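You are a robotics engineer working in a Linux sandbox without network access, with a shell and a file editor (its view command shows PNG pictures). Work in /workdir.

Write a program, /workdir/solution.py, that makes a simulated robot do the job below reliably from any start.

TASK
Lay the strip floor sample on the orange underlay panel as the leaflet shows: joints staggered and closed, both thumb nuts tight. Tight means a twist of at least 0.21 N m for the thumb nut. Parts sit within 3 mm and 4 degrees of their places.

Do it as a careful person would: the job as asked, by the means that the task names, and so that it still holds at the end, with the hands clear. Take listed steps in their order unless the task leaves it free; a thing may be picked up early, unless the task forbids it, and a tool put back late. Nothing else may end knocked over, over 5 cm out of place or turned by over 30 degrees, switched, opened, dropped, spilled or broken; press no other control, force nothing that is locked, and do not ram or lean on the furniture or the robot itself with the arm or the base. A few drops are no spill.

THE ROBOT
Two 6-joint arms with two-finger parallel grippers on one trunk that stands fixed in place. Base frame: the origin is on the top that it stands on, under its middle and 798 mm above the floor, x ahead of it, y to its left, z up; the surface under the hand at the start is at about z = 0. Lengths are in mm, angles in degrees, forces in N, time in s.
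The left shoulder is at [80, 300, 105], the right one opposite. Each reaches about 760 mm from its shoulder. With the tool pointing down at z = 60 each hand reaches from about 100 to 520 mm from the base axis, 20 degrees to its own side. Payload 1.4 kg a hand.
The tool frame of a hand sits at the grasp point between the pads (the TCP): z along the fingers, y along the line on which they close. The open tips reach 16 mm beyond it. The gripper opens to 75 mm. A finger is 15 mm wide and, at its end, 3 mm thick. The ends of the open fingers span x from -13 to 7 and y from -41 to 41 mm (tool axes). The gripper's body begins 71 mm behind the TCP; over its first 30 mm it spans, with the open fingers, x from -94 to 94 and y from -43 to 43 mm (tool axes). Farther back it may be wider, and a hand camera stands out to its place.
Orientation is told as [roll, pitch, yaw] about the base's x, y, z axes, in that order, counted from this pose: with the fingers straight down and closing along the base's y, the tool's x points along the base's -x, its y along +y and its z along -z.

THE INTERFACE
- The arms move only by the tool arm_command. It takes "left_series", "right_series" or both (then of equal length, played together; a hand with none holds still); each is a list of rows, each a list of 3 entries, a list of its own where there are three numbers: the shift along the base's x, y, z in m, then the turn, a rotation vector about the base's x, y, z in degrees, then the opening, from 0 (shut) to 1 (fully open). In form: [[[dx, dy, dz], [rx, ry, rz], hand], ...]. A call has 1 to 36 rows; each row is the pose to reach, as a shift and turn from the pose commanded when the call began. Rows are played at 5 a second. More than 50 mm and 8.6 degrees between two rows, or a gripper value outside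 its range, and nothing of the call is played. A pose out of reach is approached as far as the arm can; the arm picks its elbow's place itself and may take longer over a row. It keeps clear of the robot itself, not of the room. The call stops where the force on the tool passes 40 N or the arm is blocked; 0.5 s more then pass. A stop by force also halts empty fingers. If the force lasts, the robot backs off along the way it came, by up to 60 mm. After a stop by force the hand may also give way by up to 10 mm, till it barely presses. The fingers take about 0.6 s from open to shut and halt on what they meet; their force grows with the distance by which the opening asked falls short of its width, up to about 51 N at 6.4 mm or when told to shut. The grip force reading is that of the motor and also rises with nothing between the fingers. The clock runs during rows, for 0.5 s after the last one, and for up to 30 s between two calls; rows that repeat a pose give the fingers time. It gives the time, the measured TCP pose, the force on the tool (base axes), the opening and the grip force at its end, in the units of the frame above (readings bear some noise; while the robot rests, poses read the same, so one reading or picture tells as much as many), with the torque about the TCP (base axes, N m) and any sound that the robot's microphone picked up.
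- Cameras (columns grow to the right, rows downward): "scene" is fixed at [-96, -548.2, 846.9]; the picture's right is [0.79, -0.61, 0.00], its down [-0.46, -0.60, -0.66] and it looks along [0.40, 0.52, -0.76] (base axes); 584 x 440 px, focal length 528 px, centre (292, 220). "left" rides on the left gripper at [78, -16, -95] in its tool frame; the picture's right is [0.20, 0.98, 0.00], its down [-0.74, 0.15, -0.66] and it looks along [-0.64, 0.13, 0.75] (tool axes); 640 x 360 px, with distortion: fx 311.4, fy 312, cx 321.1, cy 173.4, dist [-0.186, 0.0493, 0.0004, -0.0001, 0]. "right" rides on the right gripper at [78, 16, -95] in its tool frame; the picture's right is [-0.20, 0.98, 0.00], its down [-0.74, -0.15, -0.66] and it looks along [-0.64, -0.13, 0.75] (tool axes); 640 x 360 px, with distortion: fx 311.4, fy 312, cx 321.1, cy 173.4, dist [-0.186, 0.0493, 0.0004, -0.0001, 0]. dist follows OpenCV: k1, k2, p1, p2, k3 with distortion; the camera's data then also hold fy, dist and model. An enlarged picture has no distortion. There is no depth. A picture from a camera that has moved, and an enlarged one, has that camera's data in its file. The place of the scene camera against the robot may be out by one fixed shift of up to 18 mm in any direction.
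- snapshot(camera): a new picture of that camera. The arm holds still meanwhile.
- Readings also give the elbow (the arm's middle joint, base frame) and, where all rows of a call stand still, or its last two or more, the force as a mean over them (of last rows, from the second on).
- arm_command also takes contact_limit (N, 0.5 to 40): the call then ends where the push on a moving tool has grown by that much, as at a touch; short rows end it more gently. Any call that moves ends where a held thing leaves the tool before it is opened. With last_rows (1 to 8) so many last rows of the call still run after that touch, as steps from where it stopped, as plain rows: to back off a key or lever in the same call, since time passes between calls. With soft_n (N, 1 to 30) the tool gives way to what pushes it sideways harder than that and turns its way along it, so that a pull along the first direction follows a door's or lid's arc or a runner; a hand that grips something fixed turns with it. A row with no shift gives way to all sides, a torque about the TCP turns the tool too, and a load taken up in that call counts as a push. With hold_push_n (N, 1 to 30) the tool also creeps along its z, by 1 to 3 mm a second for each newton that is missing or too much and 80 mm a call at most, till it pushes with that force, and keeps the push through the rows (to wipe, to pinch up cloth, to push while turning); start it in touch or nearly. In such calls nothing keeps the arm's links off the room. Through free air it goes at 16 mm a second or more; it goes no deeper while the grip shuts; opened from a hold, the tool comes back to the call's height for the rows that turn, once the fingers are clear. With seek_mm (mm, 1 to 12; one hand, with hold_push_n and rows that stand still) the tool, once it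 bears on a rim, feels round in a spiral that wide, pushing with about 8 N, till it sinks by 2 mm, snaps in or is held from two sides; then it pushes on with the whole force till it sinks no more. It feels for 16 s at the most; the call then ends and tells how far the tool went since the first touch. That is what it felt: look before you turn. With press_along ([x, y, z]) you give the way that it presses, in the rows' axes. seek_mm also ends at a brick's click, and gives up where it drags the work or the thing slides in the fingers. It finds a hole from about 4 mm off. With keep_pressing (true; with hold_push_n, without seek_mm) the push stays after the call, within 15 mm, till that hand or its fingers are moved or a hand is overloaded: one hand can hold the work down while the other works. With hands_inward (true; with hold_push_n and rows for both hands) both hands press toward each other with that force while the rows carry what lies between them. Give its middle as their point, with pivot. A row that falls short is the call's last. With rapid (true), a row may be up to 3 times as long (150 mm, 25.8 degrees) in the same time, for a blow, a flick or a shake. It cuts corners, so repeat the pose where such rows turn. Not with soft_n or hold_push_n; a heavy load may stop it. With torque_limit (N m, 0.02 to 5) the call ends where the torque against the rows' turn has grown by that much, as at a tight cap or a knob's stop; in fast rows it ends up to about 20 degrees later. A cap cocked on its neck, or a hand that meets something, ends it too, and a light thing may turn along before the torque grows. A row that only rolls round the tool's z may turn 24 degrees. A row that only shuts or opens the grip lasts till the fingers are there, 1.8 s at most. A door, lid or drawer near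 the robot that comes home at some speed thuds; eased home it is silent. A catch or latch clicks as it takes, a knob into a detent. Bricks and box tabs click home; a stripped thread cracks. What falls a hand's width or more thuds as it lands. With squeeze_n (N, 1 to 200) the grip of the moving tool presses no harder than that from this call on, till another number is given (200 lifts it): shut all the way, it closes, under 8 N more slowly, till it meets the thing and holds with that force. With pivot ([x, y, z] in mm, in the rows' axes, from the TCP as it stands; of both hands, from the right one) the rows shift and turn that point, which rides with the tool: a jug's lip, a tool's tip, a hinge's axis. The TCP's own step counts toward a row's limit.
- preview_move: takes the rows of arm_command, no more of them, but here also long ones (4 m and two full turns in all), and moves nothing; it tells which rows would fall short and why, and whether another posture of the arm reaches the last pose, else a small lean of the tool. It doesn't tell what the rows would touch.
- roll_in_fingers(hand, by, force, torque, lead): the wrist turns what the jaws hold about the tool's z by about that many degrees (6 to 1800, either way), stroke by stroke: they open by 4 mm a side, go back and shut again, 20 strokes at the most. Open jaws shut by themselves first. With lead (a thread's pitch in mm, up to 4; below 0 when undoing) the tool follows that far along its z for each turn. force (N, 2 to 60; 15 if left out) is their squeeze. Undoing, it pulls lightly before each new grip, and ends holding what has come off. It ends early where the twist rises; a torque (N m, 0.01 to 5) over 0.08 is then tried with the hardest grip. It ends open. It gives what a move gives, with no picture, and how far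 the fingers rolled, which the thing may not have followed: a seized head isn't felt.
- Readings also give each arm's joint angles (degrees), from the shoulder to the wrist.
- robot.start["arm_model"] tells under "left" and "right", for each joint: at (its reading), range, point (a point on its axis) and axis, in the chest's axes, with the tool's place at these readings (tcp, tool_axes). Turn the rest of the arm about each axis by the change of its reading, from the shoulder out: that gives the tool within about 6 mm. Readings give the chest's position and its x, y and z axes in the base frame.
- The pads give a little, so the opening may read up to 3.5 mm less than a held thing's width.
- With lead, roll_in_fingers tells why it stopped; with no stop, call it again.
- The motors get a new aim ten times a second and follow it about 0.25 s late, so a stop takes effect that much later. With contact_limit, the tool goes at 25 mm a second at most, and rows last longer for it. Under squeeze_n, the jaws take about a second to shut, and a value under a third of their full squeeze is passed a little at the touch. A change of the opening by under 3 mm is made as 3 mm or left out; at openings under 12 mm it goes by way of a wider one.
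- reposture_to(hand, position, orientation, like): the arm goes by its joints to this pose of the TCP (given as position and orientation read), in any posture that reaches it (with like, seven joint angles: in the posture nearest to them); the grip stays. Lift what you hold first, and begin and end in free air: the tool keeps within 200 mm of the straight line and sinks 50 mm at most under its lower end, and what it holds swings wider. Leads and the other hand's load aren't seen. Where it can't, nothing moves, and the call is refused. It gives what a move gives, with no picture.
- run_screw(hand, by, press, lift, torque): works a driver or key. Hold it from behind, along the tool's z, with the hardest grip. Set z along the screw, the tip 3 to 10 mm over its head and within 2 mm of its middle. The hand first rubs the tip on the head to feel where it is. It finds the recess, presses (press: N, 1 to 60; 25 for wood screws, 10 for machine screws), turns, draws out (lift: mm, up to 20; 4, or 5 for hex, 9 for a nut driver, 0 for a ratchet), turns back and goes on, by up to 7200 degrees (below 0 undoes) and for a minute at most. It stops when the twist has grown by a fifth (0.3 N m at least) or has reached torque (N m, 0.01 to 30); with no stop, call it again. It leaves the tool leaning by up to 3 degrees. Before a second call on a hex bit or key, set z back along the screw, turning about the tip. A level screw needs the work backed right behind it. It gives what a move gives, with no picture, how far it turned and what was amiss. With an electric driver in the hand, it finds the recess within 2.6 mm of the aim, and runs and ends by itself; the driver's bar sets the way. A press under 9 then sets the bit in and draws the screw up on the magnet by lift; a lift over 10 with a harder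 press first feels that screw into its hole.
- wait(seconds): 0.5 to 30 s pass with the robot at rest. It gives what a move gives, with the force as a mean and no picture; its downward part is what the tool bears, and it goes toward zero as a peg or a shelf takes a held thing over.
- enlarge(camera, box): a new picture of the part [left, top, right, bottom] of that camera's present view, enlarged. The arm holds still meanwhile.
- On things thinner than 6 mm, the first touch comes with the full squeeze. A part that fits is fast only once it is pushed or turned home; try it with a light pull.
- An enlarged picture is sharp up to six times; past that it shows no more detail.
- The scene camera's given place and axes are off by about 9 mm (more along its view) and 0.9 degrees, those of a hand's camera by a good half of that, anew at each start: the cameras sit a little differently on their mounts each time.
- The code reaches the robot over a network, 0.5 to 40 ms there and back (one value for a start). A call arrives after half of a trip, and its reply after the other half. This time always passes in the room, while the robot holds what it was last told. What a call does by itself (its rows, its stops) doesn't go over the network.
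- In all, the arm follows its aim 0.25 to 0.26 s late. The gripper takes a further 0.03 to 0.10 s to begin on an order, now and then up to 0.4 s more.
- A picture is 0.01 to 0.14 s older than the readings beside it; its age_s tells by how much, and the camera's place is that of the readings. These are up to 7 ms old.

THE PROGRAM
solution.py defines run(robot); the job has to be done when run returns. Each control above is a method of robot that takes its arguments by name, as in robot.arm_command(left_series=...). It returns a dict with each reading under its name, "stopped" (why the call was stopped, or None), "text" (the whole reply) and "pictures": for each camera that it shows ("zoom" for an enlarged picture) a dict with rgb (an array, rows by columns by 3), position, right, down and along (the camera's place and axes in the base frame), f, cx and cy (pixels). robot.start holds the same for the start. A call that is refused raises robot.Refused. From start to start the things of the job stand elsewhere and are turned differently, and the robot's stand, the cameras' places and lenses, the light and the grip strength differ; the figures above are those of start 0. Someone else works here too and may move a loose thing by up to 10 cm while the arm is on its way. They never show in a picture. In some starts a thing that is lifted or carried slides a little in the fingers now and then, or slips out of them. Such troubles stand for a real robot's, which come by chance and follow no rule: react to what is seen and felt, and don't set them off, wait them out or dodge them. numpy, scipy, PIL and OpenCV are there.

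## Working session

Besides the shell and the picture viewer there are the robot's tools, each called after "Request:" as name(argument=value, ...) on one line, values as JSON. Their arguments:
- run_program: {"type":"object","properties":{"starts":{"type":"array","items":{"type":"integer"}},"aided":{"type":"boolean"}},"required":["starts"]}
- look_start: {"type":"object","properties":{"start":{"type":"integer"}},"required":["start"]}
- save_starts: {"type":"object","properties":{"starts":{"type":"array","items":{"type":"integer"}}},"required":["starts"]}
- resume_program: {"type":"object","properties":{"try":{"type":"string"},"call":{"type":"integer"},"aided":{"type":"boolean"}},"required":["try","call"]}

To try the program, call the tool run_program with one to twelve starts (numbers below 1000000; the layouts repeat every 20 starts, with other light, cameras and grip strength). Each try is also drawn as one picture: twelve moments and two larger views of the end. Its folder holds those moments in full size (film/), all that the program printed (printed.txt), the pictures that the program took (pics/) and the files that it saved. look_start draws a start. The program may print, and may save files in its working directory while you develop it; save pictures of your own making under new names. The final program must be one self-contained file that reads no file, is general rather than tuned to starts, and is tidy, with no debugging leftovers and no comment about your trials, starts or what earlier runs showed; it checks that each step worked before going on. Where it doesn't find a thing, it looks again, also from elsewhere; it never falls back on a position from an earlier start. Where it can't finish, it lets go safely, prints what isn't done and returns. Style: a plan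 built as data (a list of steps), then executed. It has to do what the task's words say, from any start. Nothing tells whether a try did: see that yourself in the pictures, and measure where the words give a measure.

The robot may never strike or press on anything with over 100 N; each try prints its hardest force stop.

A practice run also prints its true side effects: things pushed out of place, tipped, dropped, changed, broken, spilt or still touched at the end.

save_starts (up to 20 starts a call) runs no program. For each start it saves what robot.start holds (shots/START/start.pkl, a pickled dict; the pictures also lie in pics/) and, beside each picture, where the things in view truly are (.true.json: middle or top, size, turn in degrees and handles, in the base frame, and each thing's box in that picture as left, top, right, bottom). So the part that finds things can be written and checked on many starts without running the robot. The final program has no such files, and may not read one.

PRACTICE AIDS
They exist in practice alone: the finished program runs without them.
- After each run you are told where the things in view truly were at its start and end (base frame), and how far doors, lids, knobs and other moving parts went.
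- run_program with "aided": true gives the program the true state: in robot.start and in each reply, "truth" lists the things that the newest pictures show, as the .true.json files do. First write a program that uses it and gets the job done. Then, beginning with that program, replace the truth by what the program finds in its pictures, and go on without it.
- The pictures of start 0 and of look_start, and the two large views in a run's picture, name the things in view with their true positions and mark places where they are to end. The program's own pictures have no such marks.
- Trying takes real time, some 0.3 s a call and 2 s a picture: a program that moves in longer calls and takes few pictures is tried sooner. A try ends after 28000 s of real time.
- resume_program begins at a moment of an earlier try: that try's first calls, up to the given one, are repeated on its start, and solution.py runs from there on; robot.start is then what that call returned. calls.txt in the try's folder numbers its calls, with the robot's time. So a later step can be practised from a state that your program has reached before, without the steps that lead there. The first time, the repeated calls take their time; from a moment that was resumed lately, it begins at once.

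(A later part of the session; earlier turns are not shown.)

```bash
cd /workdir; cat src/s1*.py src/s2*.py src/s3*.py
```

```text
"""Lays the strip floor sample: eight strips, the skirting, the threshold bar and two thumb nuts.

The hand cameras find the panel, which then serves as the target that calibrates both arms.
Every part is found by fitting its edges to pictures, is measured again in the hand, and is
looked at once more where it ends. Lengths are in mm and angles in degrees; a pose is a 4 x 4
matrix, and most functions take whole arrays of poses.
"""
import collections
import itertools

import cv2
import numpy as np
from scipy.optimize import linprog
from scipy.spatial.transform import Rotation


class Trouble(Exception):
    """A step did not work; it may be tried again."""


# ---------------------------------------------------------------- poses

RAD = np.pi / 180
X, Y, Z = 0, 1, 2


def spin(axis, angle):
    """The turn about one coordinate axis."""
    angle = np.asarray(angle, float) * RAD
    i, j = (axis + 1) % 3, (axis + 2) % 3
    pose = np.zeros(angle.shape + (4, 4))
    pose[..., axis, axis] = pose[..., 3, 3] = 1
    pose[..., i, i] = pose[..., j, j] = np.cos(angle)
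    pose[..., j, i] = np.sin(angle)
    pose[..., i, j] = -pose[..., j, i]
    return pose


def shift(x=0, y=0, z=0):
    place = np.stack(np.broadcast_arrays(x, y, z), -1)
    pose = np.tile(np.eye(4), place.shape[:-1] + (1, 1))
    pose[..., :3, 3] = place
    return pose


def twist(step):
    """The pose for a shift and a rotation vector, six numbers in all."""
    step = np.array(step, float)
    pose = shift(step[..., 0], step[..., 1], step[..., 2])
    turn = Rotation.from_rotvec(step[..., 3:].reshape(-1, 3) * RAD).as_matrix()
    pose[..., :3, :3] = turn.reshape(step.shape[:-1] + (3, 3))
    return pose


def untwist(pose):
    turn = Rotation.from_matrix(pose[..., :3, :3].reshape(-1, 3, 3)).as_rotvec() / RAD
    return np.concatenate([pose[..., :3, 3], turn.reshape(pose.shape[:-2] + (3,))], -1)


def inv(pose):
    back = np.zeros_like(pose)
    back[..., :3, :3] = np.swapaxes(pose[..., :3, :3], -1, -2)
    back[..., :3, 3:] = -back[..., :3, :3] @ pose[..., :3, 3:]
    back[..., 3, 3] = 1
    return back


def apply(pose, points):
    """A point or a list of points, carried by each pose."""
    points = np.asarray(points, float)
    origin = pose[..., :3, 3] if points.ndim == 1 else pose[..., None, :3, 3]
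    return points @ np.swapaxes(pose[..., :3, :3], -1, -2) + origin


def flat(x, y, z, yaw):
    """A level pose."""
    return shift(x, y, z) @ spin(Z, yaw)


def yaw_of(pose):
    return np.arctan2(pose[..., 1, 0], pose[..., 0, 0]) / RAD


def tilt_of(pose):
    return np.arccos(np.clip(pose[..., 2, 2], -1, 1)) / RAD


def levelled(pose, z):
    return flat(pose[0, 3], pose[1, 3], z, yaw_of(pose))


def norm(vectors):
    return np.linalg.norm(vectors, axis=-1)


def unit(vectors):
    return vectors / np.maximum(norm(vectors), 1e-9)[..., None]


def between(start, end):
    """The shift and the turn, both in the outer axes, that lead from one pose to another."""
    step = untwist(end @ inv(start))
    step[..., :3] = end[..., :3, 3] - start[..., :3, 3]
    return step


def stepped(pose, step):
    """The pose after a shift and a turn about its own origin, both in the outer axes."""
    step = np.asarray(step, float)
    after = twist(step) @ pose
    after[..., :3, 3] = pose[..., :3, 3] + step[..., :3]
    return after


def grid(*axes):
    """All combinations of the given values, one column for each list."""
    return np.stack(np.meshgrid(*axes, indexing="ij"), -1).reshape(-1, len(axes)).astype(float)


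def spaced(low, high, gap):
    return np.linspace(low, high, int(np.ceil(abs(high - low) / gap)) + 1)
# ---------------------------------------------------------------- the things of the job
# The panel's frame lies under its middle, with y toward its wall. A part's frame lies under its
# middle too, with the same axes as the panel once the part is laid.

BOARD_TOP = 9.0
UNDERLAY, RAIL_TOP, WALL_TOP, STUD_TOP, DOWEL_TOP = 22.2, 30.5, 40.6, 50.0, 54.0
RAIL_X, WALL_Y = 121.0, 105.6
STUD_X, STUD_Y, DOWEL_X, DOWEL_Y = 90.0, -100.7, 80.0, 114.4
STRIP_HEIGHT, ROW_PITCH, NUT_HEIGHT = 18.0, 45.0, 14.0


class Shape:
    """A rigid model: points on edges for fitting, faces that hide, and boxes to keep clear of."""

    def __init__(self, name, gap):
        self.name, self.gap = name, gap
        self.edges, self.faces, self.boxes = [], [], []

    def edge(self, start, end, normal, other_normal, outline_only=False):
        self.edges.append((start, end, normal, other_normal, outline_only))

    def prism(self, profile, low, high, axis=X, round_=False, ends=(True, True), skip=()):
        """An anticlockwise profile drawn out along an axis; skip lists corners that don't show."""
        def place(point, along):
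            return np.roll([along, point[0], point[1]], axis).astype(float)

        profile = np.array(profile, float)
        sides = np.roll(profile, -1, 0) - profile
        normals = [place(unit(np.array([side[1], -side[0]])), 0) for side in sides]
        forward = place((0, 0), 1)
        for i, (corner, side) in enumerate(zip(profile, sides)):
            if i not in skip:
                self.edge(place(corner, low), place(corner, high), normals[i - 1], normals[i], round_)
            for shown, along, normal in zip(ends, (low, high), (-forward, forward)):
                if shown:
                    self.edge(place(corner, along), place(corner + side, along), normals[i], normal)
            self.faces.append((place(corner, low), place(side, 0), forward * (high - low)))
        return self

    def rod(self, x, y, radius, low, high, sides=12, **options):
        angles = (np.arange(sides) + 0.5) * 2 * np.pi / sides
        profile = np.c_[x + radius * np.cos(angles), y + radius * np.sin(angles)]
        return self.prism(profile, low, high, Z, True, **options)

    def ring(self, x, y, radius, z, sides=12):
        """The rim of a hole or of a pin's end."""
        angles = np.arange(sides + 1) * 2 * np.pi / sides
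        points = np.c_[x + radius * np.cos(angles), y + radius * np.sin(angles), np.full(sides + 1, z)]
        for start, end in zip(points, points[1:]):
            self.edge(start, end, (0, 0, 1), (0, 0, 1))
        return self

    def box(self, xs, ys, zs):
        self.boxes.append(grid(xs, ys, zs))
        return self

    def done(self):
        start, end, first, second, outline_only = (np.array(column) for column in zip(*self.edges))
        counts = np.maximum(1, np.round(norm(end - start) / self.gap)).astype(int)
        edge = np.repeat(np.arange(len(counts)), counts)
        share = np.concatenate([(np.arange(count) + 0.5) / count for count in counts])
        self.points = start[edge] + (end - start)[edge] * share[:, None]
        self.steps = ((end - start) / counts[:, None])[edge]
        self.normals = np.stack([first[edge], second[edge]]).astype(float)
        self.outline_only = outline_only[edge]
        self.faces = np.array(self.faces)
        corners = np.concatenate(self.boxes)
        self.low, self.high = corners.min(0), corners.max(0)
        self.corners = grid(*zip(self.low, self.high))
        self.centre = (self.low + self.high) / 2
        self.radius = norm(self.high - self.centre)
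        return self


def panel_shape():
    shape = Shape("panel", 7)
    x, y = 131.0, 127.5
    shape.prism([(-y, 0), (y, 0), (y, UNDERLAY), (-y, UNDERLAY)], -x, x)
    shape.edges = [edge for edge in shape.edges if min(edge[0][Z], edge[1][Z]) < 1]
    shape.edge((-RAIL_X, -y, UNDERLAY), (RAIL_X, -y, UNDERLAY), (0, 0, 1), (0, -1, 0))
    shape.edge((-RAIL_X, -y, 18), (RAIL_X, -y, 18), (0, -1, 0), (0, -1, 0))
    shape.prism([(WALL_Y, UNDERLAY), (y, UNDERLAY), (y, WALL_TOP), (WALL_Y, WALL_TOP)], -x, x, skip=[1])
    shape.edges = [edge for edge in shape.edges
                   if not (edge[0][Z] == edge[1][Z] == UNDERLAY and edge[0][X] == edge[1][X])]
    shape.box((-x, x), (-y, y), (0, UNDERLAY)).box((-x, x), (WALL_Y, y), (0, WALL_TOP))
    for side in (-1, 1):
        a, b = sorted((side * (RAIL_X + 0.3), side * x))
        shape.prism([(UNDERLAY, a), (RAIL_TOP, a), (RAIL_TOP, b), (UNDERLAY, b)], -y, WALL_Y, Y,
                    ends=(True, False), skip=[3 if side > 0 else 0])
        shape.box((a, b), (-y, y), (0, RAIL_TOP))
        for px, py, radius, foot, top in ((side * STUD_X, STUD_Y, 4, STUD_TOP - 11, STUD_TOP),
                                          (side * DOWEL_X, DOWEL_Y, 3, WALL_TOP, DOWEL_TOP)):
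            shape.rod(px, py, radius, foot, top - 1.4, ends=(False, False)).ring(px, py, radius - 1.2, top, 8)
            shape.box((px - radius, px + radius), (py - radius, py + radius), (0, top))
    return shape.done()


def strip_shape(name, length):
    x = length / 2
    profile = [(-20, 0), (25, 0), (25, 5.8), (19, 5.8), (19, 12.2), (25, 12.2), (25, 18), (-20, 18),
               (-20, 11.6), (-25, 11.3), (-25, 6.7), (-20, 6.4)]
    shape = Shape(name, 6).prism(profile, -x, x)
    return shape.box((-x, x), (-20, 25), (0, 18)).box((-x, x), (-25, -20), (6.4, 11.6)).done()


def skirting_shape():
    profile = [(-11, 0), (11, 0), (11, 50), (3, 50), (-1, 44), (-8, 41), (-11, 36.2)]
    return Shape("skirting", 7).prism(profile, -120, 120).box((-120, 120), (-11, 11), (0, 50)).done()


def threshold_shape():
    profile = [(-24.5, 0), (19, 0), (19, 12.8), (24.5, 12.8), (24.5, 18), (-14.2, 18), (-24.5, 10.2)]
    shape = Shape("threshold bar", 7).prism(profile, -120, 120)
    shape.ring(-STUD_X, 0, 4.75, 18).ring(STUD_X, 0, 4.75, 18)
    return shape.box((-120, 120), (-24.5, 24.5), (0, 18)).done()


def nut_shape():
    shape = Shape("thumb nut", 4).rod(0, 0, 14.8, 5, NUT_HEIGHT, 24).rod(0, 0, 8, 0, 5, 16, ends=(True, False))
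    return shape.ring(0, 0, 4.25, NUT_HEIGHT).box((-15, 15), (-15, 15), (0, NUT_HEIGHT)).done()


def stud_shape():
    """The end of a stud that stands out of the threshold bar, with its frame on top."""
    shape = Shape("stud", 2).rod(0, 0, 4, -9.5, -1.3, 16, ends=(False, False)).ring(0, 0, 2.9, 0)
    return shape.ring(0, 0, 4.75, -9.8, 16).box((-4, 4), (-4, 4), (-10, 0)).done()


def board_shape():
    profile = [(-190, 0), (190, 0), (190, BOARD_TOP), (-190, BOARD_TOP)]
    shape = Shape("board", 14).prism(profile, -380, 380, skip=[0, 1])
    return shape.box((-380, 380), (-190, 190), (0, BOARD_TOP)).done()


def leaflet_shape():
    """The leaflet in its own plane: the frame lies on its lower edge, with y up along its face."""
    shape = Shape("leaflet", 12).prism([(0, -1), (288, -1), (288, 0), (0, 0)], -210, 210, skip=[0, 1])
    return shape.box((-210, 210), (0, 288), (-1, 0)).done()


PANEL, BOARD, LEAFLET = panel_shape(), board_shape(), leaflet_shape()
LONG, SHORT = strip_shape("long strip", 145), strip_shape("short strip", 95)
SKIRTING, THRESHOLD, NUT, STUD = skirting_shape(), threshold_shape(), nut_shape(), stud_shape()
LEAFLET_SLOPE = 67.0


class Thing:
    """A shape at a pose, with how well the pictures bore that pose out."""

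    def __init__(self, shape, pose, score=0.0):
        self.shape, self.pose, self.score = shape, pose, score

    @property
    def centre(self):
        return apply(self.pose, self.shape.centre)

    @property
    def corners(self):
        return apply(self.pose, self.shape.corners)

    @property
    def faces(self):
        faces = self.shape.faces @ self.pose[:3, :3].T
        faces[:, 0] += self.pose[:3, 3]
        return faces
# ---------------------------------------------------------------- pictures and edge fitting

FEATURES = np.array([[1 / 3, 0.8, -0.8], [1 / 3, 0.0, 1.6], [1 / 3, -0.8, -0.8]], np.float32)


class View:
    """A picture with its camera's pose and the part of it that the fingers cover."""

    def __init__(self, picture, pose):
        self.rgb = np.ascontiguousarray(picture["rgb"], np.uint8)
        self.focal = np.array([picture["f"], picture.get("fy") or picture["f"]], float)
        self.middle = np.array([picture["cx"], picture["cy"]], float) - 0.5
        self.bend = np.array(picture.get("dist", np.zeros(5)), float)
        self.size = np.array(self.rgb.shape[1::-1])
        self.pose = pose
        self.covered = np.zeros(self.rgb.shape[:2], np.uint8)

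    @property
    def eye(self):
        return self.pose[:3, 3]

    def lens(self, local):
        """The pixels of points that are given in the camera's frame."""
        flat_ = np.clip(local[..., :2] / np.maximum(local[..., 2:], 1), -1.7, 1.7)
        r2 = (flat_ ** 2).sum(-1, keepdims=True)
        k1, k2, p1, p2, k3 = self.bend
        skew = 2 * flat_[..., :1] * flat_[..., 1:] * (p1, p2) + (r2 + 2 * flat_ ** 2) * (p2, p1)
        return (flat_ * (1 + r2 * (k1 + r2 * (k2 + r2 * k3))) + skew) * self.focal + self.middle

    def pixels(self, points):
        return self.lens(apply(inv(self.pose), points))

    def cover(self, hulls, margin):
        """Marks what convex bodies, given in the camera's frame, hide."""
        self.covered[:] = 0
        for hull in (hull for hull in hulls if hull[:, Z].max() > 20):
            outline = cv2.convexHull(np.round(self.lens(hull)).astype(np.int32))
            cv2.fillConvexPoly(self.covered, outline, 1)
            cv2.polylines(self.covered, [outline], True, 1, max(1, int(2 * margin * self.focal[0] / 110)))

    def shows(self, pixels, border=3):
        inside = ((pixels > border) & (pixels < self.size - 1 - border)).all(-1)
        at = np.clip(pixels, 0, self.size - 1).astype(int)
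        return inside & (self.covered[at[..., 1], at[..., 0]] == 0)

    def colours(self, pixels):
        """The colours at a two-dimensional array of pixels."""
        return cv2.remap(self.rgb, pixels.astype(np.float32), None, cv2.INTER_LINEAR,
                         borderMode=cv2.BORDER_REPLICATE).astype(np.float32)


def hidden(eye, points, faces):
    """Which points lie behind one of the parallelograms (corner, side, side)."""
    corner, u, v = faces[:, 0], faces[:, 1], faces[:, 2]
    normal = np.cross(u, v)
    area = (normal ** 2).sum(1, keepdims=True)
    rays, offset = points - eye, eye - corner
    share = -(offset * normal).sum(1) / (rays @ normal.T + 1e-9)
    hit = (share > 0) & (share < 1 - 0.6 / norm(rays)[:, None])
    for axis in (np.cross(v, normal) / area, np.cross(normal, u) / area):
        along = (offset * axis).sum(1) + share * (rays @ axis.T)
        hit &= (along > 0) & (along < 1)
    return hit.any(1)


def visible_edges(thing, view, others):
    """The numbers of the thing's edge points that the view shows, and which are on its outline."""
    shape = thing.shape
    facing = (unit(apply(inv(thing.pose), view.eye) - shape.points) * shape.normals).sum(-1)
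    outline = (facing[0] > 0) != (facing[1] > 0)
    points = apply(thing.pose, shape.points)
    shown = np.where(shape.outline_only, outline, facing.max(0) > 0.02) & view.shows(view.pixels(points))
    index = np.flatnonzero(shown)
    if len(index):
        ray = thing.centre - view.eye
        faces = [thing.faces]
        for other in others:
            to_other = other.centre - view.eye
            nearest_on_ray = ray * np.clip(to_other @ ray / (ray @ ray), 0, 1)
            if norm(to_other - nearest_on_ray) < other.shape.radius + shape.radius:
                faces.append(other.faces)
        index = index[~hidden(view.eye, points[index], np.concatenate(faces))]
    return index, outline[index]


class Probe:
    """Short lines across a thing's visible edges, and the edges that the pictures have on them.

    Offsets along a line count in its own unit, a little over a pixel. The rows of slope tell how
    far each edge moves along its line for a twist of the thing in its own frame.
    """

    def __init__(self, thing, views, others):
        self.lines = []
        columns = [(np.zeros((0, 6)), np.zeros(0), np.zeros(0, int), np.zeros(0, int))]
        for number, view in enumerate(views):
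            index, outline = visible_edges(thing, view, others)
            local, to_camera = thing.shape.points[index], inv(view.pose) @ thing.pose
            pixels = view.lens(apply(to_camera, local))
            moves = np.stack([view.lens(apply(to_camera, local + axis * 0.01)) - pixels
                              for axis in np.eye(3)], -1) * 100
            along = (moves @ thing.shape.steps[index][..., None])[..., 0]
            size = np.hypot(1, 0.25 * view.focal[0] / apply(to_camera, local)[:, Z])[:, None]
            across = unit(along)[:, ::-1] * (1, -1)
            pull = (across[:, None] @ moves)[:, 0] / size
            keep = norm(along) > 0.8
            if keep.any():
                self.lines.append((view, pixels[keep], along[keep], (across * size)[keep]))
                columns.append((np.c_[pull, np.cross(local, pull) * RAD][keep], np.where(outline, 1, 0.7)[keep],
                                index[keep], np.full(keep.sum(), number)))
        self.slope, self.weight, self.index, self.view = (np.concatenate(part) for part in zip(*columns))

    def read(self, reach):
        """Finds the peaks of contrast within that reach: their offsets and their strengths, 0 to 1."""
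        offsets = np.arange(-reach - 1.5, reach + 1.6, 0.5)[:, None]
        colours = np.concatenate([
            sum(view.colours((pixels + along * share)[:, None] + across[:, None] * offsets)
                for share in (-0.36, -0.12, 0.12, 0.36))
            for view, pixels, along, across in self.lines]) / 4
        self.dazzled = colours[:, np.abs(offsets[:, 0]) <= 2].min((1, 2)) > 228
        profiles = colours @ FEATURES
        brightness = (profiles[:, 4:, 0] + profiles[:, :-4, 0]) / 2 + 25
        contrast = norm(profiles[:, 4:] - profiles[:, :-4])
        before, here, after = contrast[:, :-2], contrast[:, 1:-1], contrast[:, 2:]
        nudge = np.clip((before - after) / np.minimum(2 * (before + after - 2 * here), -1e-6), -0.5, 0.5)
        level = (here / brightness[:, 1:-1]) ** 2
        self.reach = reach
        self.offset = offsets[3:-3, 0] + nudge / 2
        self.strength = np.where((here >= before) & (here > after), level / (level + 0.06 ** 2), 0)
        return self

    def match(self, width, moved=0):
        """For each line the best peak near the model's edge: its offset and its worth."""
        worth = self.strength * np.exp(-((self.offset - np.reshape(moved, (-1, 1))) / width) ** 2 / 2)
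        best = np.arange(len(worth)), worth.argmax(1)
        return self.offset[best], worth[best]

    def search(self, spread, effort):
        """The twist, likely under that covariance, that lays the most edges on peaks."""
        random = np.random.default_rng(0)
        root = np.linalg.cholesky(spread)
        slope = (self.slope @ root).astype(np.float32)
        count, length = self.strength.shape
        stiffness = slope.T @ slope / count
        best = None
        for width, trials in ((3, 1500), (2, 600), (1.2, 400), (0.8, 300)):
            trials = int(trials * effort)
            reward = np.zeros((count, length), np.float32)
            for lag in range(-int(width * 4), int(width * 4) + 1):
                reward = np.maximum(reward, np.roll(self.strength, lag, 1) * np.exp(-(lag / 2 / width) ** 2 / 2))
            reward = (reward - reward.mean(1, keepdims=True)) * self.weight[:, None]
            reward[:, [0, -1]] = 0
            for share in (1, 0.7, 0.4):
                if best is None:
                    tried = np.r_[np.zeros((1, 6)), random.standard_normal((2 * trials, 6)) * 0.9]
                else:
                    jump = np.linalg.cholesky(np.linalg.inv(stiffness / (width * share) ** 2 + 4 * np.eye(6)))
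                    parents = best[(random.random(trials) ** 2 * len(best)).astype(int)]
                    tried = np.r_[best, parents + random.standard_normal((trials, 6)) @ jump.T]
                at = np.clip((tried.astype(np.float32) @ slope.T + self.reach) * 2 + 0.5, 0, length - 1)
                total = reward.ravel()[at.astype(np.int32) + np.arange(count, dtype=np.int32) * length].sum(1)
                best = tried[np.argsort((tried ** 2).sum(1) - total)[:int(12 * width)]]
        return root @ best[0]


def fit(thing, views, spread, others=(), effort=1.0):
    """Moves the thing onto the edges in the views, and scores the match from 0 to 1.

    spread holds the standard deviations, or the covariance, of its pose in its own frame. The
    thing also gets the scores of its two ends, and what the pictures alone tell of its pose, as
    an information matrix.
    """
    spread = np.array(spread, float)
    spread = np.diag(spread ** 2) if spread.ndim == 1 else spread
    others = [other for other in others if other is not thing]
    start, prior, wide = thing.pose, np.linalg.inv(spread), spread
    thing.score, thing.ends, thing.seen, thing.information = 0.0, [0.0], 0, np.zeros((6, 6))
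    for stage in ("wide", "narrow", "fine", "final"):
        probe = Probe(thing, views, others)
        if len(probe.slope) < 12:
            return thing
        reach = 3 * np.percentile(np.sqrt((probe.slope @ wide * probe.slope).sum(1)), 80)
        if stage == "wide" or (stage == "narrow" and reach > 4):
            reach = int(np.clip(reach, 5, 45 if stage == "wide" else 9))
            step, wide = probe.read(reach).search(wide, effort), wide * 0.1
        else:
            probe.read(4)
            so_far, step = untwist(inv(start) @ thing.pose), np.zeros(6)
            for width in (1.4, 1.0, 0.8) if stage != "final" else (0.8, 0.7):
                offset, worth = probe.match(width, probe.slope @ step)
                weight = worth / 0.7 ** 2
                thing.information = probe.slope.T @ (probe.slope * weight[:, None])
                step = np.linalg.solve(thing.information + prior, probe.slope.T @ (weight * offset) - prior @ so_far)
        thing.pose = thing.pose @ twist(step)
    worth = probe.match(0.9, probe.slope @ step)[1]
    weight = np.where(probe.dazzled, 0.1, probe.weight)
    thing.score, thing.seen = np.average(worth, weights=weight), len(worth)
    along = thing.shape.points[probe.index, X] / thing.shape.high[X]
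    thing.ends = [(worth[end] @ weight[end] + 1) / (weight[end].sum() + 3) for end in (along < -0.98, along > 0.98)]
    return thing


def level_spread(pose, across, up, tilt, yaw):
    """The covariance, in a thing's own frame, for deviations that are given in the table's axes."""
    axes = np.kron(np.eye(2), pose[:3, :3])
    return axes.T @ np.diag(np.array([across, across, up, tilt, tilt, yaw], float) ** 2) @ axes


def best_views(thing, views, count):
    """The views that show the thing best."""
    def worth(view):
        ray = view.eye - thing.centre
        shown = view.shows(view.pixels(apply(thing.pose, thing.shape.points[::5]))).mean()
        return shown * view.focal[0] * np.sqrt(max(ray[Z], 0) / norm(ray)) / norm(ray)

    ranked = sorted(((worth(view), number) for number, view in enumerate(views)), reverse=True)
    return [views[number] for value, number in ranked[:count] if value > 0.08]


class Overhead:
    """A part of the table as a raster, on which views are drawn as if seen from straight above."""

    def __init__(self, low, high, cell):
        self.low, self.cell = np.array(low[:2], float), cell
        self.xs, self.ys = np.meshgrid(np.arange(low[0], high[0], cell), np.arange(low[1], high[1], cell))

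    def points(self, z):
        return np.stack([self.xs, self.ys, np.full(self.xs.shape, z)], -1)

    def picture(self, view, z):
        """The view's colours on the plane at that height, and where it shows that plane."""
        pixels = view.pixels(self.points(z))
        return view.colours(pixels), view.shows(pixels)

    def layers(self, views, z):
        """For each view the window of the raster that it sees steeply, its colours and their weights."""
        for view in views:
            height = view.eye[Z] - z
            low = np.maximum((view.eye[:2] - 1.2 * height - self.low) / self.cell, 0).astype(int)
            high = np.maximum((view.eye[:2] + 1.2 * height - self.low) / self.cell, 0).astype(int)
            window = np.s_[low[1]:high[1], low[0]:high[0]]
            points = self.points(z)[window]
            if min(points.shape) >= 3:
                pixels, distance = view.pixels(points), norm(points - view.eye)
                shown = cv2.erode(view.shows(pixels).astype(np.uint8), np.ones((3, 3)))
                yield window, view.colours(pixels), shown * (height / distance) ** 3 * np.minimum(400 / distance, 1.3) ** 2

    def blend(self, views, z, feature):
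        """The mean of a feature of red, green and blue on the plane at that height; nan where nothing shows it."""
        total, weights = np.zeros(self.xs.shape), np.zeros(self.xs.shape)
        for window, colours, weight in self.layers(views, z):
            total[window] += weight * feature(*np.moveaxis(colours + 5, -1, 0))
            weights[window] += weight
        return total / np.where(weights > 0.02, weights, np.nan)

    def edges(self, views, heights):
        """The edges on which the views agree at one of the heights, as strength times exp(2i angle)."""
        best = np.zeros(self.xs.shape, complex)
        for z in heights:
            total, weights = np.zeros(self.xs.shape, complex), np.full(self.xs.shape, 0.25)
            for window, colours, weight in self.layers(views, z):
                features = colours @ FEATURES
                slopes = cv2.Sobel(features, -1, 1, 0) + 1j * cv2.Sobel(features, -1, 0, 1)
                tensor = (slopes ** 2).sum(-1) / (4 * features[..., 0] + 100) ** 2
                total[window] += weight * tensor / (np.abs(tensor) + 0.15 ** 2)
                weights[window] += weight
            best = np.where(np.abs(total / weights) > np.abs(best), total / weights, best)
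        return best

    def under(self, thing, margin):
        """The cells under a level thing."""
        local = np.abs(apply(inv(thing.pose), self.points(0)) - thing.shape.centre)[..., :2]
        return (local < (thing.shape.high - thing.shape.centre)[:2] + margin).all(-1)

    def stamp(self, size, yaw, margin=4):
        """For the cells round the middle of a rectangle, how far they lie beyond its ends and its sides."""
        reach = int((np.hypot(*size) / 2 + margin) / self.cell)
        steps = np.arange(-reach, reach + 1) * self.cell
        local = apply(spin(Z, -yaw), np.stack([*np.meshgrid(steps, steps), np.zeros((len(steps),) * 2)], -1))
        return np.abs(local[..., X]) - size[0] / 2, np.abs(local[..., Y]) - size[1] / 2

    def mean(self, values, weights):
        return cv2.filter2D(values.astype(np.float32), -1, (weights / weights.sum()).astype(np.float32),
                            borderType=cv2.BORDER_CONSTANT)

    def filled(self, merit, size, yaw):
        """The mean merit within a rectangle round each cell."""
        return self.mean(merit, np.clip(0.5 - np.maximum(*self.stamp(size, yaw)) / self.cell, 0, 1))

    def stands_out(self, values, size, yaw, gap):
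        """How far the values within a rectangle round each cell exceed those beyond a gap round it."""
        beyond, known = np.maximum(*self.stamp(size, yaw, gap + 10)), ~np.isnan(values)
        inner, outer = (self.mean(np.nan_to_num(values), zone) / np.maximum(self.mean(known, zone), 1e-3)
                        for zone in (beyond < 0, (beyond > gap) & (beyond < gap + 10)))
        return (inner - outer) * (self.mean(known, beyond < gap + 10) > 0.7)

    def outlined(self, edges, size, yaw):
        """How well the edges draw a rectangle round each cell."""
        ends, sides = self.stamp(size, yaw)
        across = (edges * np.exp(-2j * yaw * RAD)).real
        return (0.4 * self.mean(across, np.exp(-(ends / 1.8) ** 2) * (sides < 0))
                - 0.6 * self.mean(across, np.exp(-(sides / 2.2) ** 2) * (ends < 0)))

    def peaks(self, rating, yaws, count=1, allowed=True, apart=(22, 22)):
        """The best places and yaws by a rating that gives a map for each yaw: rows of merit, x, y, yaw."""
        best, turned = np.full(self.xs.shape, -9.0), np.zeros(self.xs.shape)
        for yaw in yaws:
            merit = np.where(allowed, rating(yaw), -9)
            turned, best = np.where(merit > best, yaw, turned), np.maximum(best, merit)
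        found = []
        for _ in range(count):
            at = np.unravel_index(best.argmax(), best.shape)
            found.append((best[at], self.xs[at], self.ys[at], turned[at]))
            local = apply(inv(flat(self.xs[at], self.ys[at], 0, turned[at])), self.points(0))
            best[norm(local[..., :2] / apart) < 1] = -9
        return found
```

```bash
cd /workdir; cat src/s4*.py; cat src/s5*.py | head -230
```

```text
# ---------------------------------------------------------------- arms

FULL_OPENING = 75.0
LOWEST_JOINTS = np.array([-148, -88, 22, -88, -88, -118.0])
HIGHEST_JOINTS = np.array([148, 118, 150, 88, 88, 118.0])
FINGERS_DOWN = spin(Y, 180)
# Link masses (kg) and their places, from the upper arm outward.
MASSES = [(1.5, (0, 0, 132)), (1.0, (120, 0, 55)), (0.45, (60, 0, 0)), (0.4, (20, 0, 0)), (0.8, (70, 0, -15))]
# What the readings leave out, as usual values and standard deviations: the joints' offsets, the
# camera's mount, the arm's foot, and the give of the joints in degrees per N m.
USUAL_ERRORS = np.array([0] * 12 + [0, 0, 0, 0, -1, 0] + [0, 0, 0, 0.25, 0.45, 0])
ERROR_SPREAD = np.array([2, 1.2, 1.2, 3, 2.5, 3] + [3.5, 3.5, 5.5, 0.35, 0.35, 0.35] + [4, 4, 4, 0.4, 0.5, 0.3]
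                        + [0.01, 0.07, 0.1, 0.15, 0.15, 0.2])
# A dying shake of the joints, which leaves each in the middle of its friction's dead band.
SHAKE = np.outer((-1.0) ** np.arange(9) * np.linspace(1, 0, 9), (0.3, 0.5, -0.7, 0.6, 0.4, 0.4))
# A finger's sections: z, the x of its back edge, and its thickness.
FINGER = np.array([(-71, -60, 14), (-56, -60, 27), (-22, -38, 12), (-2, -24, 5), (9, -13, 3.6), (16, -5, 3)])
FINGER_FRONT = 7.0


def finger_points(low, high, gap):
    """Points on the faces of the finger on the +y side, with its pad at y = 0."""
    rows = []
    for z in spaced(low, high, gap):
        back, thickness = (np.interp(z, FINGER[:, 0], FINGER[:, column]) for column in (1, 2))
        rows.append(grid(spaced(back, FINGER_FRONT, gap), (0, thickness), [z]))
    return np.concatenate(rows)


def both_fingers(points, opening):
    points = points + (0, opening / 2, 0)
    return np.r_[points, points * (1, -1, 1)]


def joined(postures):
    """Finely spaced joint angles that lead through the postures."""
    pieces = [np.linspace(a, b, int(np.abs(b - a).max() / 1.5) + 2)[1:] for a, b in zip(postures, postures[1:])]
    return np.concatenate([postures[:1]] + pieces)


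FINGER_ENDS, FINGER_ROOTS = finger_points(-22, 16, 3.8), finger_points(-71, -28, 11)
GRIPPER_BODY = np.r_[grid(spaced(-94, 94, 13), spaced(-43, 43, 13), [-71]),
                     grid(spaced(-94, 100, 25), (-58, 58), (-101, -125)),
                     grid((-94, 100), spaced(-58, 58, 25), (-101, -125))]
BALL = unit(grid((-1, 0, 1), (-1, 0, 1), (-1, 0, 1))) * 50


class Arm:
    """One arm: its geometry, the errors of its readings, and the calls that move it."""

    def __init__(self, robot, name):
        self.robot, self.name = robot, name
        self.side = 1 if name == "left" else -1
        self.foot = shift(60, 300 * self.side, 0)
        self.mount = shift(78, -16 * self.side, -95) @ spin(Z, 90 - 11.7 * self.side) @ spin(X, -41.03)
        self.errors, self.calibrated = USUAL_ERRORS, False
        self.drift = np.eye(4)
        self.load, self.grip_width = None, 0.0
        self.opening = FULL_OPENING
        self.take_note(robot.start)
        self.aim, self.trim = self.q, 0

    def links(self, q):
        """The frames of the six joints and of the tool, as the readings count them."""
        offsets = [self.foot @ shift(z=105), shift(20), shift(z=264) @ spin(Y, -90), shift(245, 0, 60), shift(74),
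                   np.eye(4)]
        frames = [np.eye(4)]
        for offset, axis, angle in zip(offsets, (Z, Y, Y, Y, Z, X), np.moveaxis(q, -1, 0)):
            frames.append(frames[-1] @ offset @ spin(axis, angle))
        return frames[1:] + [frames[-1] @ shift(166.3, 0, -44) @ spin(Y, 90)]

    def read_pose(self, q):
        return self.links(q)[-1]

    def read_joints(self, pose):
        """The joint angles for a tool pose as it is read; far beyond the limits if out of reach."""
        wrist = apply(pose, (-44, 0, -166.3)) - apply(self.foot, (0, 0, 105))
        azimuth = np.arctan2(wrist[..., Y], wrist[..., X])
        hand = spin(Z, -azimuth / RAD) @ pose @ spin(Y, -90)
        pitch = np.arctan2(-hand[..., 2, 0], hand[..., 0, 0])
        out = np.hypot(wrist[..., X], wrist[..., Y]) - 20 - 74 * np.cos(pitch)
        up = wrist[..., Z] + 74 * np.sin(pitch)
        upper, fore, span = 264, np.hypot(245, 60), np.hypot(out, up)
        cosine = (upper ** 2 + span ** 2 - fore ** 2) / (2 * upper * span)
        shoulder = np.arctan2(out, up) - np.arccos(np.clip(cosine, -1, 1))
        forearm = np.arctan2(60, 245) - np.arctan2(up - upper * np.cos(shoulder), out - upper * np.sin(shoulder))
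        q = np.stack([azimuth, shoulder, forearm - shoulder + np.pi / 2, pitch - forearm,
                      np.arcsin(np.clip(hand[..., 1, 0], -1, 1)), np.arctan2(-hand[..., 1, 2], hand[..., 1, 1])], -1)
        return np.where(np.abs(cosine)[..., None] > 1, 999, q / RAD)

    def weights(self, q):
        """The torques of gravity on the joints, in N m."""
        frames = self.links(q)
        moments = [mass * apply(frame, place) for frame, (mass, place) in zip(frames[1:], MASSES)]
        torques = [np.zeros(np.shape(q)[:-1])]
        for j, axis in enumerate((Y, Y, Y, Z, X)):
            frame = frames[j + 1]
            lever = sum(moments[j:]) - sum(mass for mass, _ in MASSES[j:]) * frame[..., :3, 3]
            torques.append((lever[..., X] * frame[..., Y, axis] - lever[..., Y] * frame[..., X, axis]) * 9.81e-3)
        return np.stack(torques, -1)

    def tool(self, q, errors=None):
        """Where the tool truly is at these readings; drift is what the last close look added."""
        errors = self.errors if errors is None else errors
        true_joints = q + errors[..., :6] + errors[..., 18:] * self.weights(q)
        return self.drift @ self.foot @ twist(errors[..., 12:18]) @ inv(self.foot) @ self.read_pose(true_joints)

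    def camera_in_tool(self, errors=None):
        return self.mount @ twist((self.errors if errors is None else errors)[..., 6:12])

    def camera(self, q, errors=None):
        return self.tool(q, errors) @ self.camera_in_tool(errors)

    def joints(self, pose):
        """The readings at which the tool truly has this pose."""
        foot = self.drift @ self.foot @ twist(self.errors[12:18]) @ inv(self.foot)
        q = self.read_joints(inv(foot) @ pose) - self.errors[:6]
        return q - self.errors[18:] * self.weights(q)

    def leeway(self, q):
        """The least distance of a joint from its limit."""
        true = q + self.errors[:6]
        return np.minimum(np.minimum(q, true + 2) - LOWEST_JOINTS, HIGHEST_JOINTS - np.maximum(q, true - 2)).min(-1)

    def raised(self, q, height):
        """Joint angles that lift the tool by that much, leaning it as little as its reach allows."""
        pose, lean = self.tool(q), np.array([0, 3, 6, 10, 15, 20, 27, 35, -5, -10, -20])
        axis = (np.sin(q[0] * RAD), -np.cos(q[0] * RAD), 0)
        options = self.joints(stepped(pose, np.c_[np.tile((0, 0, height), (len(lean), 1)), lean[:, None] * axis]))
        usable = self.leeway(options) > min(3, self.leeway(q) - 0.5)
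        return options[usable.argmax()] if usable.any() else q

    def bones(self, q):
        """The middles of balls that together hold the arm and its hand."""
        frames = self.links(q + self.errors[:6])
        spots = [(1, [(0, 0, 60), (0, 0, 160)]), (2, [(0, 0, 0), (80, 0, 50), (160, 0, 60)]), (3, [(0, 0, 0)]),
                 (4, [(0, 0, 0)]), (6, [(-44, 0, -110), (10, 0, -105), (60, 0, -105), (-15, 0, -35)])]
        return np.concatenate([apply(frames[link], places) for link, places in spots], -2)

    def limbs(self, q):
        """Points round the arm from its elbow to its hand."""
        points = self.bones(q)[..., 3:8, None, :] + BALL[::2]
        return points.reshape(np.shape(q)[:-1] + (points.shape[-3] * points.shape[-2], 3))

    def hand_hulls(self):
        """The convex pieces of the fingers and of their slide, in the tool's frame."""
        pieces = [finger_points(low, high, 100) for low, high in zip(FINGER[:-1, 0], FINGER[1:, 0])]
        hulls = [half for piece in pieces for half in np.split(both_fingers(piece, self.width), 2)]
        return hulls + [grid((-70, -5), (y, y + 22), (-56, -101)) for y in np.arange(-66, 66, 22)]

    def load_hulls(self):
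        if not self.load:
            return []
        low, high = self.load.shape.low, self.load.shape.high
        cuts = spaced(low[X], high[X], 20)
        return [apply(self.load.pose, grid(xs, *zip(low[1:], high[1:]))) for xs in zip(cuts, cuts[1:])]

    def blinds(self, with_load=True):
        """The pieces of the hand and of its load that its own camera sees, in that camera's frame."""
        return [apply(inv(self.camera_in_tool()), hull) for hull in self.hand_hulls() + with_load * self.load_hulls()]

    # -- calls

    def take_note(self, reply):
        roll, pitch, yaw = reply[self.name + "_orientation"]
        pose = shift(*reply[self.name + "_position"]) @ spin(Z, yaw) @ spin(Y, pitch) @ spin(X, roll) @ FINGERS_DOWN
        self.q = self.read_joints(pose)
        self.width = reply[self.name + "_width"]
        self.reply = reply

    @property
    def pose(self):
        return self.tool(self.q)

    def play(self, joints, openings=None, **options):
        """Sends the arm through rows of joint angles, and tells what stopped it, if anything."""
        openings = np.broadcast_to(self.opening if openings is None else openings, len(joints))
        for first in range(0, len(joints), 36):
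            batch = joints[first:first + 36]
            steps = between(self.read_pose(self.aim), self.read_pose(batch))
            rows = [[(step[:3] / 1000).tolist(), step[3:].tolist(), float(opening / FULL_OPENING)]
                    for step, opening in zip(steps, openings[first:])]
            self.take_note(self.robot.arm_command(**{self.name + "_series": rows}, **options))
            self.aim, self.trim = (self.q, 0) if self.reply["stopped"] else (batch[-1], self.trim)
            dev.motion(self, batch, options)  #dev
            if self.load and self.width < self.grip_width - 6:
                name, self.load = self.load.shape.name, None
                raise Trouble("the %s slipped out of the fingers" % name)
            if self.reply["stopped"]:
                return self.reply["stopped"]
        return None

    def rows(self, path, speed, turn_rate=40.0):
        """Rows that go along finely spaced joint angles at a speed in mm/s."""
        poses = self.read_pose(path)
        steps = between(poses[:-1], poses[1:])
        rows = np.r_[0, np.cumsum(np.maximum(norm(steps[:, :3]) / speed, norm(steps[:, 3:]) / turn_rate)) * 5]
        marks = np.linspace(0, rows[-1], int(rows[-1]) + 2)[1:]
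        return np.stack([np.interp(marks, rows, column) for column in path.T], -1)

    def follow(self, *legs, speed=220.0, ending=np.zeros((0, 6))):
        """Goes along paths of joint angles, with a pause between them, and then through offsets from the end."""
        rows = np.array([self.aim])
        for leg in legs:
            rows = np.r_[rows, self.rows(np.r_[rows[-1:], leg], speed), leg[-1:]]
        stopped = self.play(np.r_[rows[1:-1], rows[-1] + ending])
        if stopped:
            raise Trouble("the %s arm was stopped: %s" % (self.name, stopped))

    def line(self, start, goal):
        """The joint angles on the straight way between two true poses."""
        step = between(start, goal)
        shares = np.linspace(0, 1, int(max(norm(step[:3]) / 3, norm(step[3:]) / 2)) + 2)
        path = self.joints(stepped(start, shares[:, None] * step))
        if self.leeway(path).min() < min(-1, self.leeway(self.q) - 1):
            raise Trouble("the way is out of the %s arm's reach" % self.name)
        return path

    def glide(self, goal, speed=70.0, shake=0.0):
        """Takes the tool straight to a true pose, and returns by how much it misses it."""
        self.follow(self.line(self.pose, goal)[1:], speed=speed, ending=SHAKE * shake if shake else SHAKE[-1:])
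        dev.say('   glide', self.name, between(self.pose, goal), self.reply[self.name + '_wrist_force'])  #dev
        return between(self.pose, goal)

    def settle(self, goal, tolerance=0.5, speed=70.0):
        """Glides to a true pose in free air and trims the motors' aim by the miss, which it returns."""
        miss = self.glide(goal, speed, 1)
        for last in (False, False, False, True):
            if norm(miss[:3]) > 6:
                break
            self.aim, self.trim = (self.aim + self.q) / 2, self.trim + (self.aim - self.q) / 2
            if last or norm(miss[:3]) < tolerance:
                break
            self.follow([self.joints(goal)], speed=speed, ending=SHAKE)
            miss = between(self.pose, goal)
            dev.say('   settle', self.name, miss)  #dev
        return miss

    def untrim(self):
        self.aim, self.trim = self.aim + self.trim, 0

    def lift(self, height):
        self.follow(joined([self.q, self.raised(self.q, height)]), speed=90)

    def jaws(self, opening, **options):
        self.opening = min(opening, FULL_OPENING)
        self.play(np.tile(self.aim, (2, 1)), **options)

    def anchor(self, q):
        """Goes to joint angles by a call that names the pose outright, so that the aim is known."""
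        pose = self.read_pose(q)
        angles = Rotation.from_matrix((pose @ inv(FINGERS_DOWN))[:3, :3]).as_euler("xyz", degrees=True)
        self.take_note(self.robot.reposture_to(hand=self.name, position=pose[:3, 3].tolist(),
                                               orientation=angles.tolist()))
        self.aim, self.trim = q, 0
# ---------------------------------------------------------------- the work place

class Ground:
    """The height of whatever stands on the table, in cells of a millimetre."""

    LOW, HIGH = np.array([-150, -850]), np.array([850, 850])
    XS, YS = np.arange(LOW[0], HIGH[0])[:, None], np.arange(LOW[1], HIGH[1])[None]

    def __init__(self, things, bare=False, least=0):
        """Unless the ground is bare, what lies away from the things of the job is taken to be tall."""
        heights = np.zeros(self.HIGH - self.LOW, np.float32)
        if not bare:
            self.assume(heights, things)
        for thing in things:
            for box in thing.shape.boxes:
                self.draw(heights, apply(thing.pose, box), thing.pose[:3, :3])
        self.maps = {0: np.maximum(heights, least)}

    def assume(self, heights, things):
        known = {thing.shape: thing for thing in things}
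        heights[:] = 55
        for thing in things:
            margin = {BOARD: (120, 100, 0), LEAFLET: 0}.get(thing.shape, 45)
            outline = apply(thing.pose, grid(*zip(thing.shape.low - margin, thing.shape.high + margin)))
            cv2.fillConvexPoly(heights, cv2.convexHull(np.array([self.cell(point) for point in outline])), 0)
        if LEAFLET not in known:
            foot = known[BOARD].pose[X, 3] + 205 if BOARD in known else 530
            np.maximum(heights, np.clip((self.XS - foot) * 2.3, 0, 280), out=heights, casting="unsafe")
        heights[np.hypot(self.XS - 60, np.abs(self.YS) - 300) < 40] = 170
        heights[np.hypot(self.XS, self.YS) < 55] = 1000

    def cell(self, point):
        return tuple(int(v) for v in np.round(point[:2] - self.LOW)[::-1])

    def draw(self, heights, corners, axes):
        low = np.clip(np.floor(corners[:, :2].min(0)).astype(int) - self.LOW, 0, heights.shape)
        high = np.clip(np.ceil(corners[:, :2].max(0)).astype(int) + 1 - self.LOW, 0, heights.shape)
        patch = heights[low[0]:high[0], low[1]:high[1]]
        if not patch.size:
            return
        inside = np.zeros(patch.shape, np.uint8)
        outline = np.round(corners[:, :2] - self.LOW - low)[:, ::-1].astype(np.int32)
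        cv2.fillConvexPoly(inside, cv2.convexHull(outline), 1)
        xs, ys = self.XS[low[0]:high[0]], self.YS[:, low[1]:high[1]]
        top = np.full(patch.shape, corners[:, Z].max())
        for normal in np.r_[axes.T, -axes.T]:
            if normal[Z] > 0.2:
                top = np.minimum(top, ((corners @ normal).max() - normal[X] * xs - normal[Y] * ys) / normal[Z])
        np.maximum(patch, top * inside, out=patch)

    def heights(self, points, margin=0):
        """The height of the tallest thing within the margin of each point."""
        if margin not in self.maps:
            square = round(margin * 0.41)
            grown = cv2.dilate(self.maps[0], np.ones((2 * square + 1,) * 2, np.uint8))
            cross = cv2.getStructuringElement(cv2.MORPH_CROSS, (3, 3))
            self.maps[margin] = cv2.dilate(grown, cross, iterations=margin - square)
        at = np.clip(points[..., :2] - self.LOW + 0.5, 0, self.HIGH - self.LOW - 1).astype(np.int32)
        return self.maps[margin][at[..., 0], at[..., 1]]

    def room(self, points, margin):
        """The least height of a list of points over everything that lies within the margin."""
        return (points[..., Z] - self.heights(points, margin)).min(-1)


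class Cell:
    """The robot and what is known about the table before it."""

    HIGH_POSTURE = np.array([-8, 88, 62.0])

    def __init__(self, robot):
        self.robot, self.mishaps = robot, (Trouble, robot.Refused, np.linalg.LinAlgError)
        self.arms = [Arm(robot, "left"), Arm(robot, "right")]
        self.panel = self.board = self.leaflet = None
        self.parts, self.laid, self.disproved = [], [], []
        self.sure, self.setbacks = False, 0
        self.random = np.random.default_rng(0)
        self.chart = None

    def other(self, arm):
        return self.arms[arm is self.arms[0]]

    def fixtures(self):
        return [thing for thing in (self.panel, self.board, self.leaflet) if thing]

    def things(self):
        return self.fixtures() + self.parts + self.laid

    def all_but(self, part):
        return [thing for thing in self.things() if thing is not part]

    def bare_ground(self):
        """The height map of what loose parts may lie on."""
        return Ground([self.panel, self.board] + self.laid, bare=True)

    def ground(self):
        """The height map as things stand now; while their places are in doubt, all of it is tall."""
        key = self.sure, np.round([thing.pose for thing in self.things()], 1).tobytes()
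        if self.chart is None or self.chart[0] != key:
            self.chart = key, Ground(self.things(), least=0 if self.sure else 90)
        return self.chart[1]

    def ground_without(self, part, more=()):
        """The height map with the part lifted off, and with more things."""
        sunk = Thing(part.shape, shift(z=-200) @ part.pose)
        return Ground([sunk if thing is part else thing for thing in self.things()] + list(more))

    def on_panel(self, part):
        return np.abs(apply(inv(self.panel.pose), part.centre)[:2]).max() < 128

    def give_up(self, part, reason):
        """Takes a part off the list of those whose places are known."""
        self.parts.remove(part)
        self.disproved.append(part)
        raise Trouble(reason % part.shape.name)

    def move_panel(self, pose):
        """Takes note of where the panel is, with all that lies on it."""
        change = levelled(pose, BOARD_TOP) @ inv(self.panel.pose)
        riding = [part for part in self.parts if self.on_panel(part)]
        for thing in [self.panel] + self.laid + riding:
            thing.pose = change @ thing.pose

    # -- moving

    def headroom(self, arm, q, margin=18):
        """How high the arm, its hand and what it holds stay over everything near."""
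        points = np.r_[both_fingers(np.r_[FINGER_ENDS[::9], FINGER_ROOTS[::3]], arm.width), GRIPPER_BODY[::2]]
        if arm.load:
            shape = arm.load.shape
            outline = grid(*(spaced(low, high, 20) for low, high in zip(shape.low, shape.high)))
            points = np.r_[points, apply(arm.load.pose, outline)]
        return self.ground().room(np.concatenate([apply(arm.tool(q), points), arm.limbs(q)], -2), margin)

    def gap(self, arm, q, other_q=None):
        """How far the arm keeps from the other one."""
        other = self.other(arm)
        theirs = other.bones(other.q if other_q is None else other_q)
        return norm(arm.bones(q)[..., None, :] - theirs[..., None, :, :]).min((-1, -2)) - 125

    def ascents(self, arm, q):
        """The ways straight up from a posture that touch nothing, each longer than the one before."""
        steps = [q] + [arm.raised(q, height) for height in (15, 30, 50, 75, 105, 140)]
        least = min(self.headroom(arm, q, 4), 12) - 3
        ways = (joined(steps[:count + 1]) for count in range(len(steps)))
        return list(itertools.takewhile(lambda way: self.headroom(arm, way, 1).min() > least, ways))

    def route(self, arm, start, goal):
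        """The legs of a way from start to goal: straight up, across over everything, and down; or None."""
        ascents = [self.ascents(arm, q) for q in (start, goal)]
        high = [np.r_[q[0], self.HIGH_POSTURE, q[4:]] for q in (start, goal)]
        drawn_in = [np.r_[np.clip(q[0], -40, 40), self.HIGH_POSTURE + (-15, 0, 10), 0, q[5]] for q in (start, goal)]
        least_gap = min(0, self.gap(arm, np.array([start, goal])).min() - 3)
        for margin, wanted in ((18, 24), (9, 18), (5, 12)):
            ups, downs = ([way for way in ways if self.headroom(arm, way[-1], margin) > wanted] for ways in ascents)
            pairs = sorted(itertools.product(ups, downs), key=lambda pair: len(pair[0]) ** 2 + len(pair[1]) ** 2)
            for stops in ([], high[:1], high[1:], high, drawn_in[:1], drawn_in[1:], drawn_in):
                for up, down in pairs[:6] + pairs[6::4]:
                    across = joined([up[-1]] + stops + [down[-1]])
                    if (self.headroom(arm, across, margin).min() > wanted
                            and self.gap(arm, np.r_[up, across, down]).min() > least_gap):
                        return [leg for leg in (up, across, down[::-1]) if len(leg) > 1]
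        return None

    def travel(self, arm, goal, rest=1):
        """Takes the arm through free air to these joint angles, with the other arm out of its way."""
        self.park(self.other(arm))
        legs = self.route(arm, arm.q, goal)
        if legs is None:
            raise Trouble("no free way for the %s arm" % arm.name)
        arm.untrim()
        arm.follow(*legs, ending=np.zeros((rest, 6)))
        if norm(between(arm.read_pose(goal), arm.read_pose(arm.q))[:3]) > 30:
            raise Trouble("the %s arm didn't get through" % arm.name)

    def parking(self, arm):
        return np.r_[55 * arm.side, self.HIGH_POSTURE, 0, 0]

    def parked(self, arm):
        return np.abs(arm.q - self.parking(arm))[:4].max() < 5

    def park(self, arm):
        if not self.parked(arm):
            arm.drift = np.eye(4)
            legs = self.route(arm, arm.q, np.r_[self.parking(arm)[:5], arm.q[5]])
            if legs is None:
                raise Trouble("the %s arm can't get out of the way" % arm.name)
            arm.untrim()
            arm.follow(*legs)

    # -- looking

    def look(self, arm, at_load=False):
        """A picture from the hand's camera."""
        view = View(self.robot.snapshot(camera=arm.name)["pictures"][arm.name], arm.camera(arm.q))
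        view.arm, view.q = arm, arm.q
        view.cover(arm.blinds(not at_load), 2 if arm.calibrated else 6)
        return view

    def blank_view(self, arm):
        """A view that only serves to tell what the hand's camera would show."""
        view = View(self.robot.start["pictures"][arm.name], np.eye(4))
        view.cover(arm.blinds(), 3)
        return view

    def postures(self, arm, count):
        """Random safe postures in which the camera looks down on the table."""
        low, high = (-70, -30, 50, 35, -65, -112), (70, 45, 125, 84, 65, 112)
        q = self.random.uniform(low, high, (count, 6))
        camera = arm.camera(q)
        q = q[(camera[:, Z, Z] < -0.6) & (camera[:, Z, 3] > 200) & (camera[:, X, 3] > 130) & (arm.leeway(q) > 3)]
        room = np.concatenate([self.headroom(arm, some) for some in np.array_split(q, 8)])
        return q[(room > 45) & (self.gap(arm, q, self.parking(self.other(arm))) > 30)]

    def viewpoints(self, arm, points, near, distance, unlike=()):
        """Safe postures, best first, not far from a given one, in which the camera shows the points steeply."""
        middle = points.mean(0)
        low, high = (-180, 0, 0.75, -180, -20, -15), (180, 58, 1.7, 180, 2, 15)
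        azimuth, slant, away, roll, nod, glance = self.random.uniform(low, high, (9000, 6)).T
        cameras = (shift(*middle) @ spin(Z, azimuth) @ spin(Y, slant) @ shift(z=away * distance) @ FINGERS_DOWN
                   @ spin(Z, roll) @ spin(X, nod) @ spin(Y, glance))
        q = arm.joints(cameras @ inv(arm.camera_in_tool()))
        usable = arm.leeway(q) > 3
        usable[usable] = self.gap(arm, q[usable], self.parking(self.other(arm))) > 10
        q, eyes = q[usable], cameras[usable, :3, 3]
        cost = (12 * (1 - self.prospect(arm, q, points)[0].mean(1)) + (np.log(away[usable]) * 4) ** 2
                + 8 * np.maximum(0.88 - np.cos(slant[usable] * RAD), 0) + np.abs(q - near).max(1) / 60)
        for view in unlike:
            cost += 2 * np.maximum(1 - norm(unit(eyes - middle) - unit(view.eye - middle)) / 0.5, 0)
        best = q[np.argsort(cost)[:200]]
```

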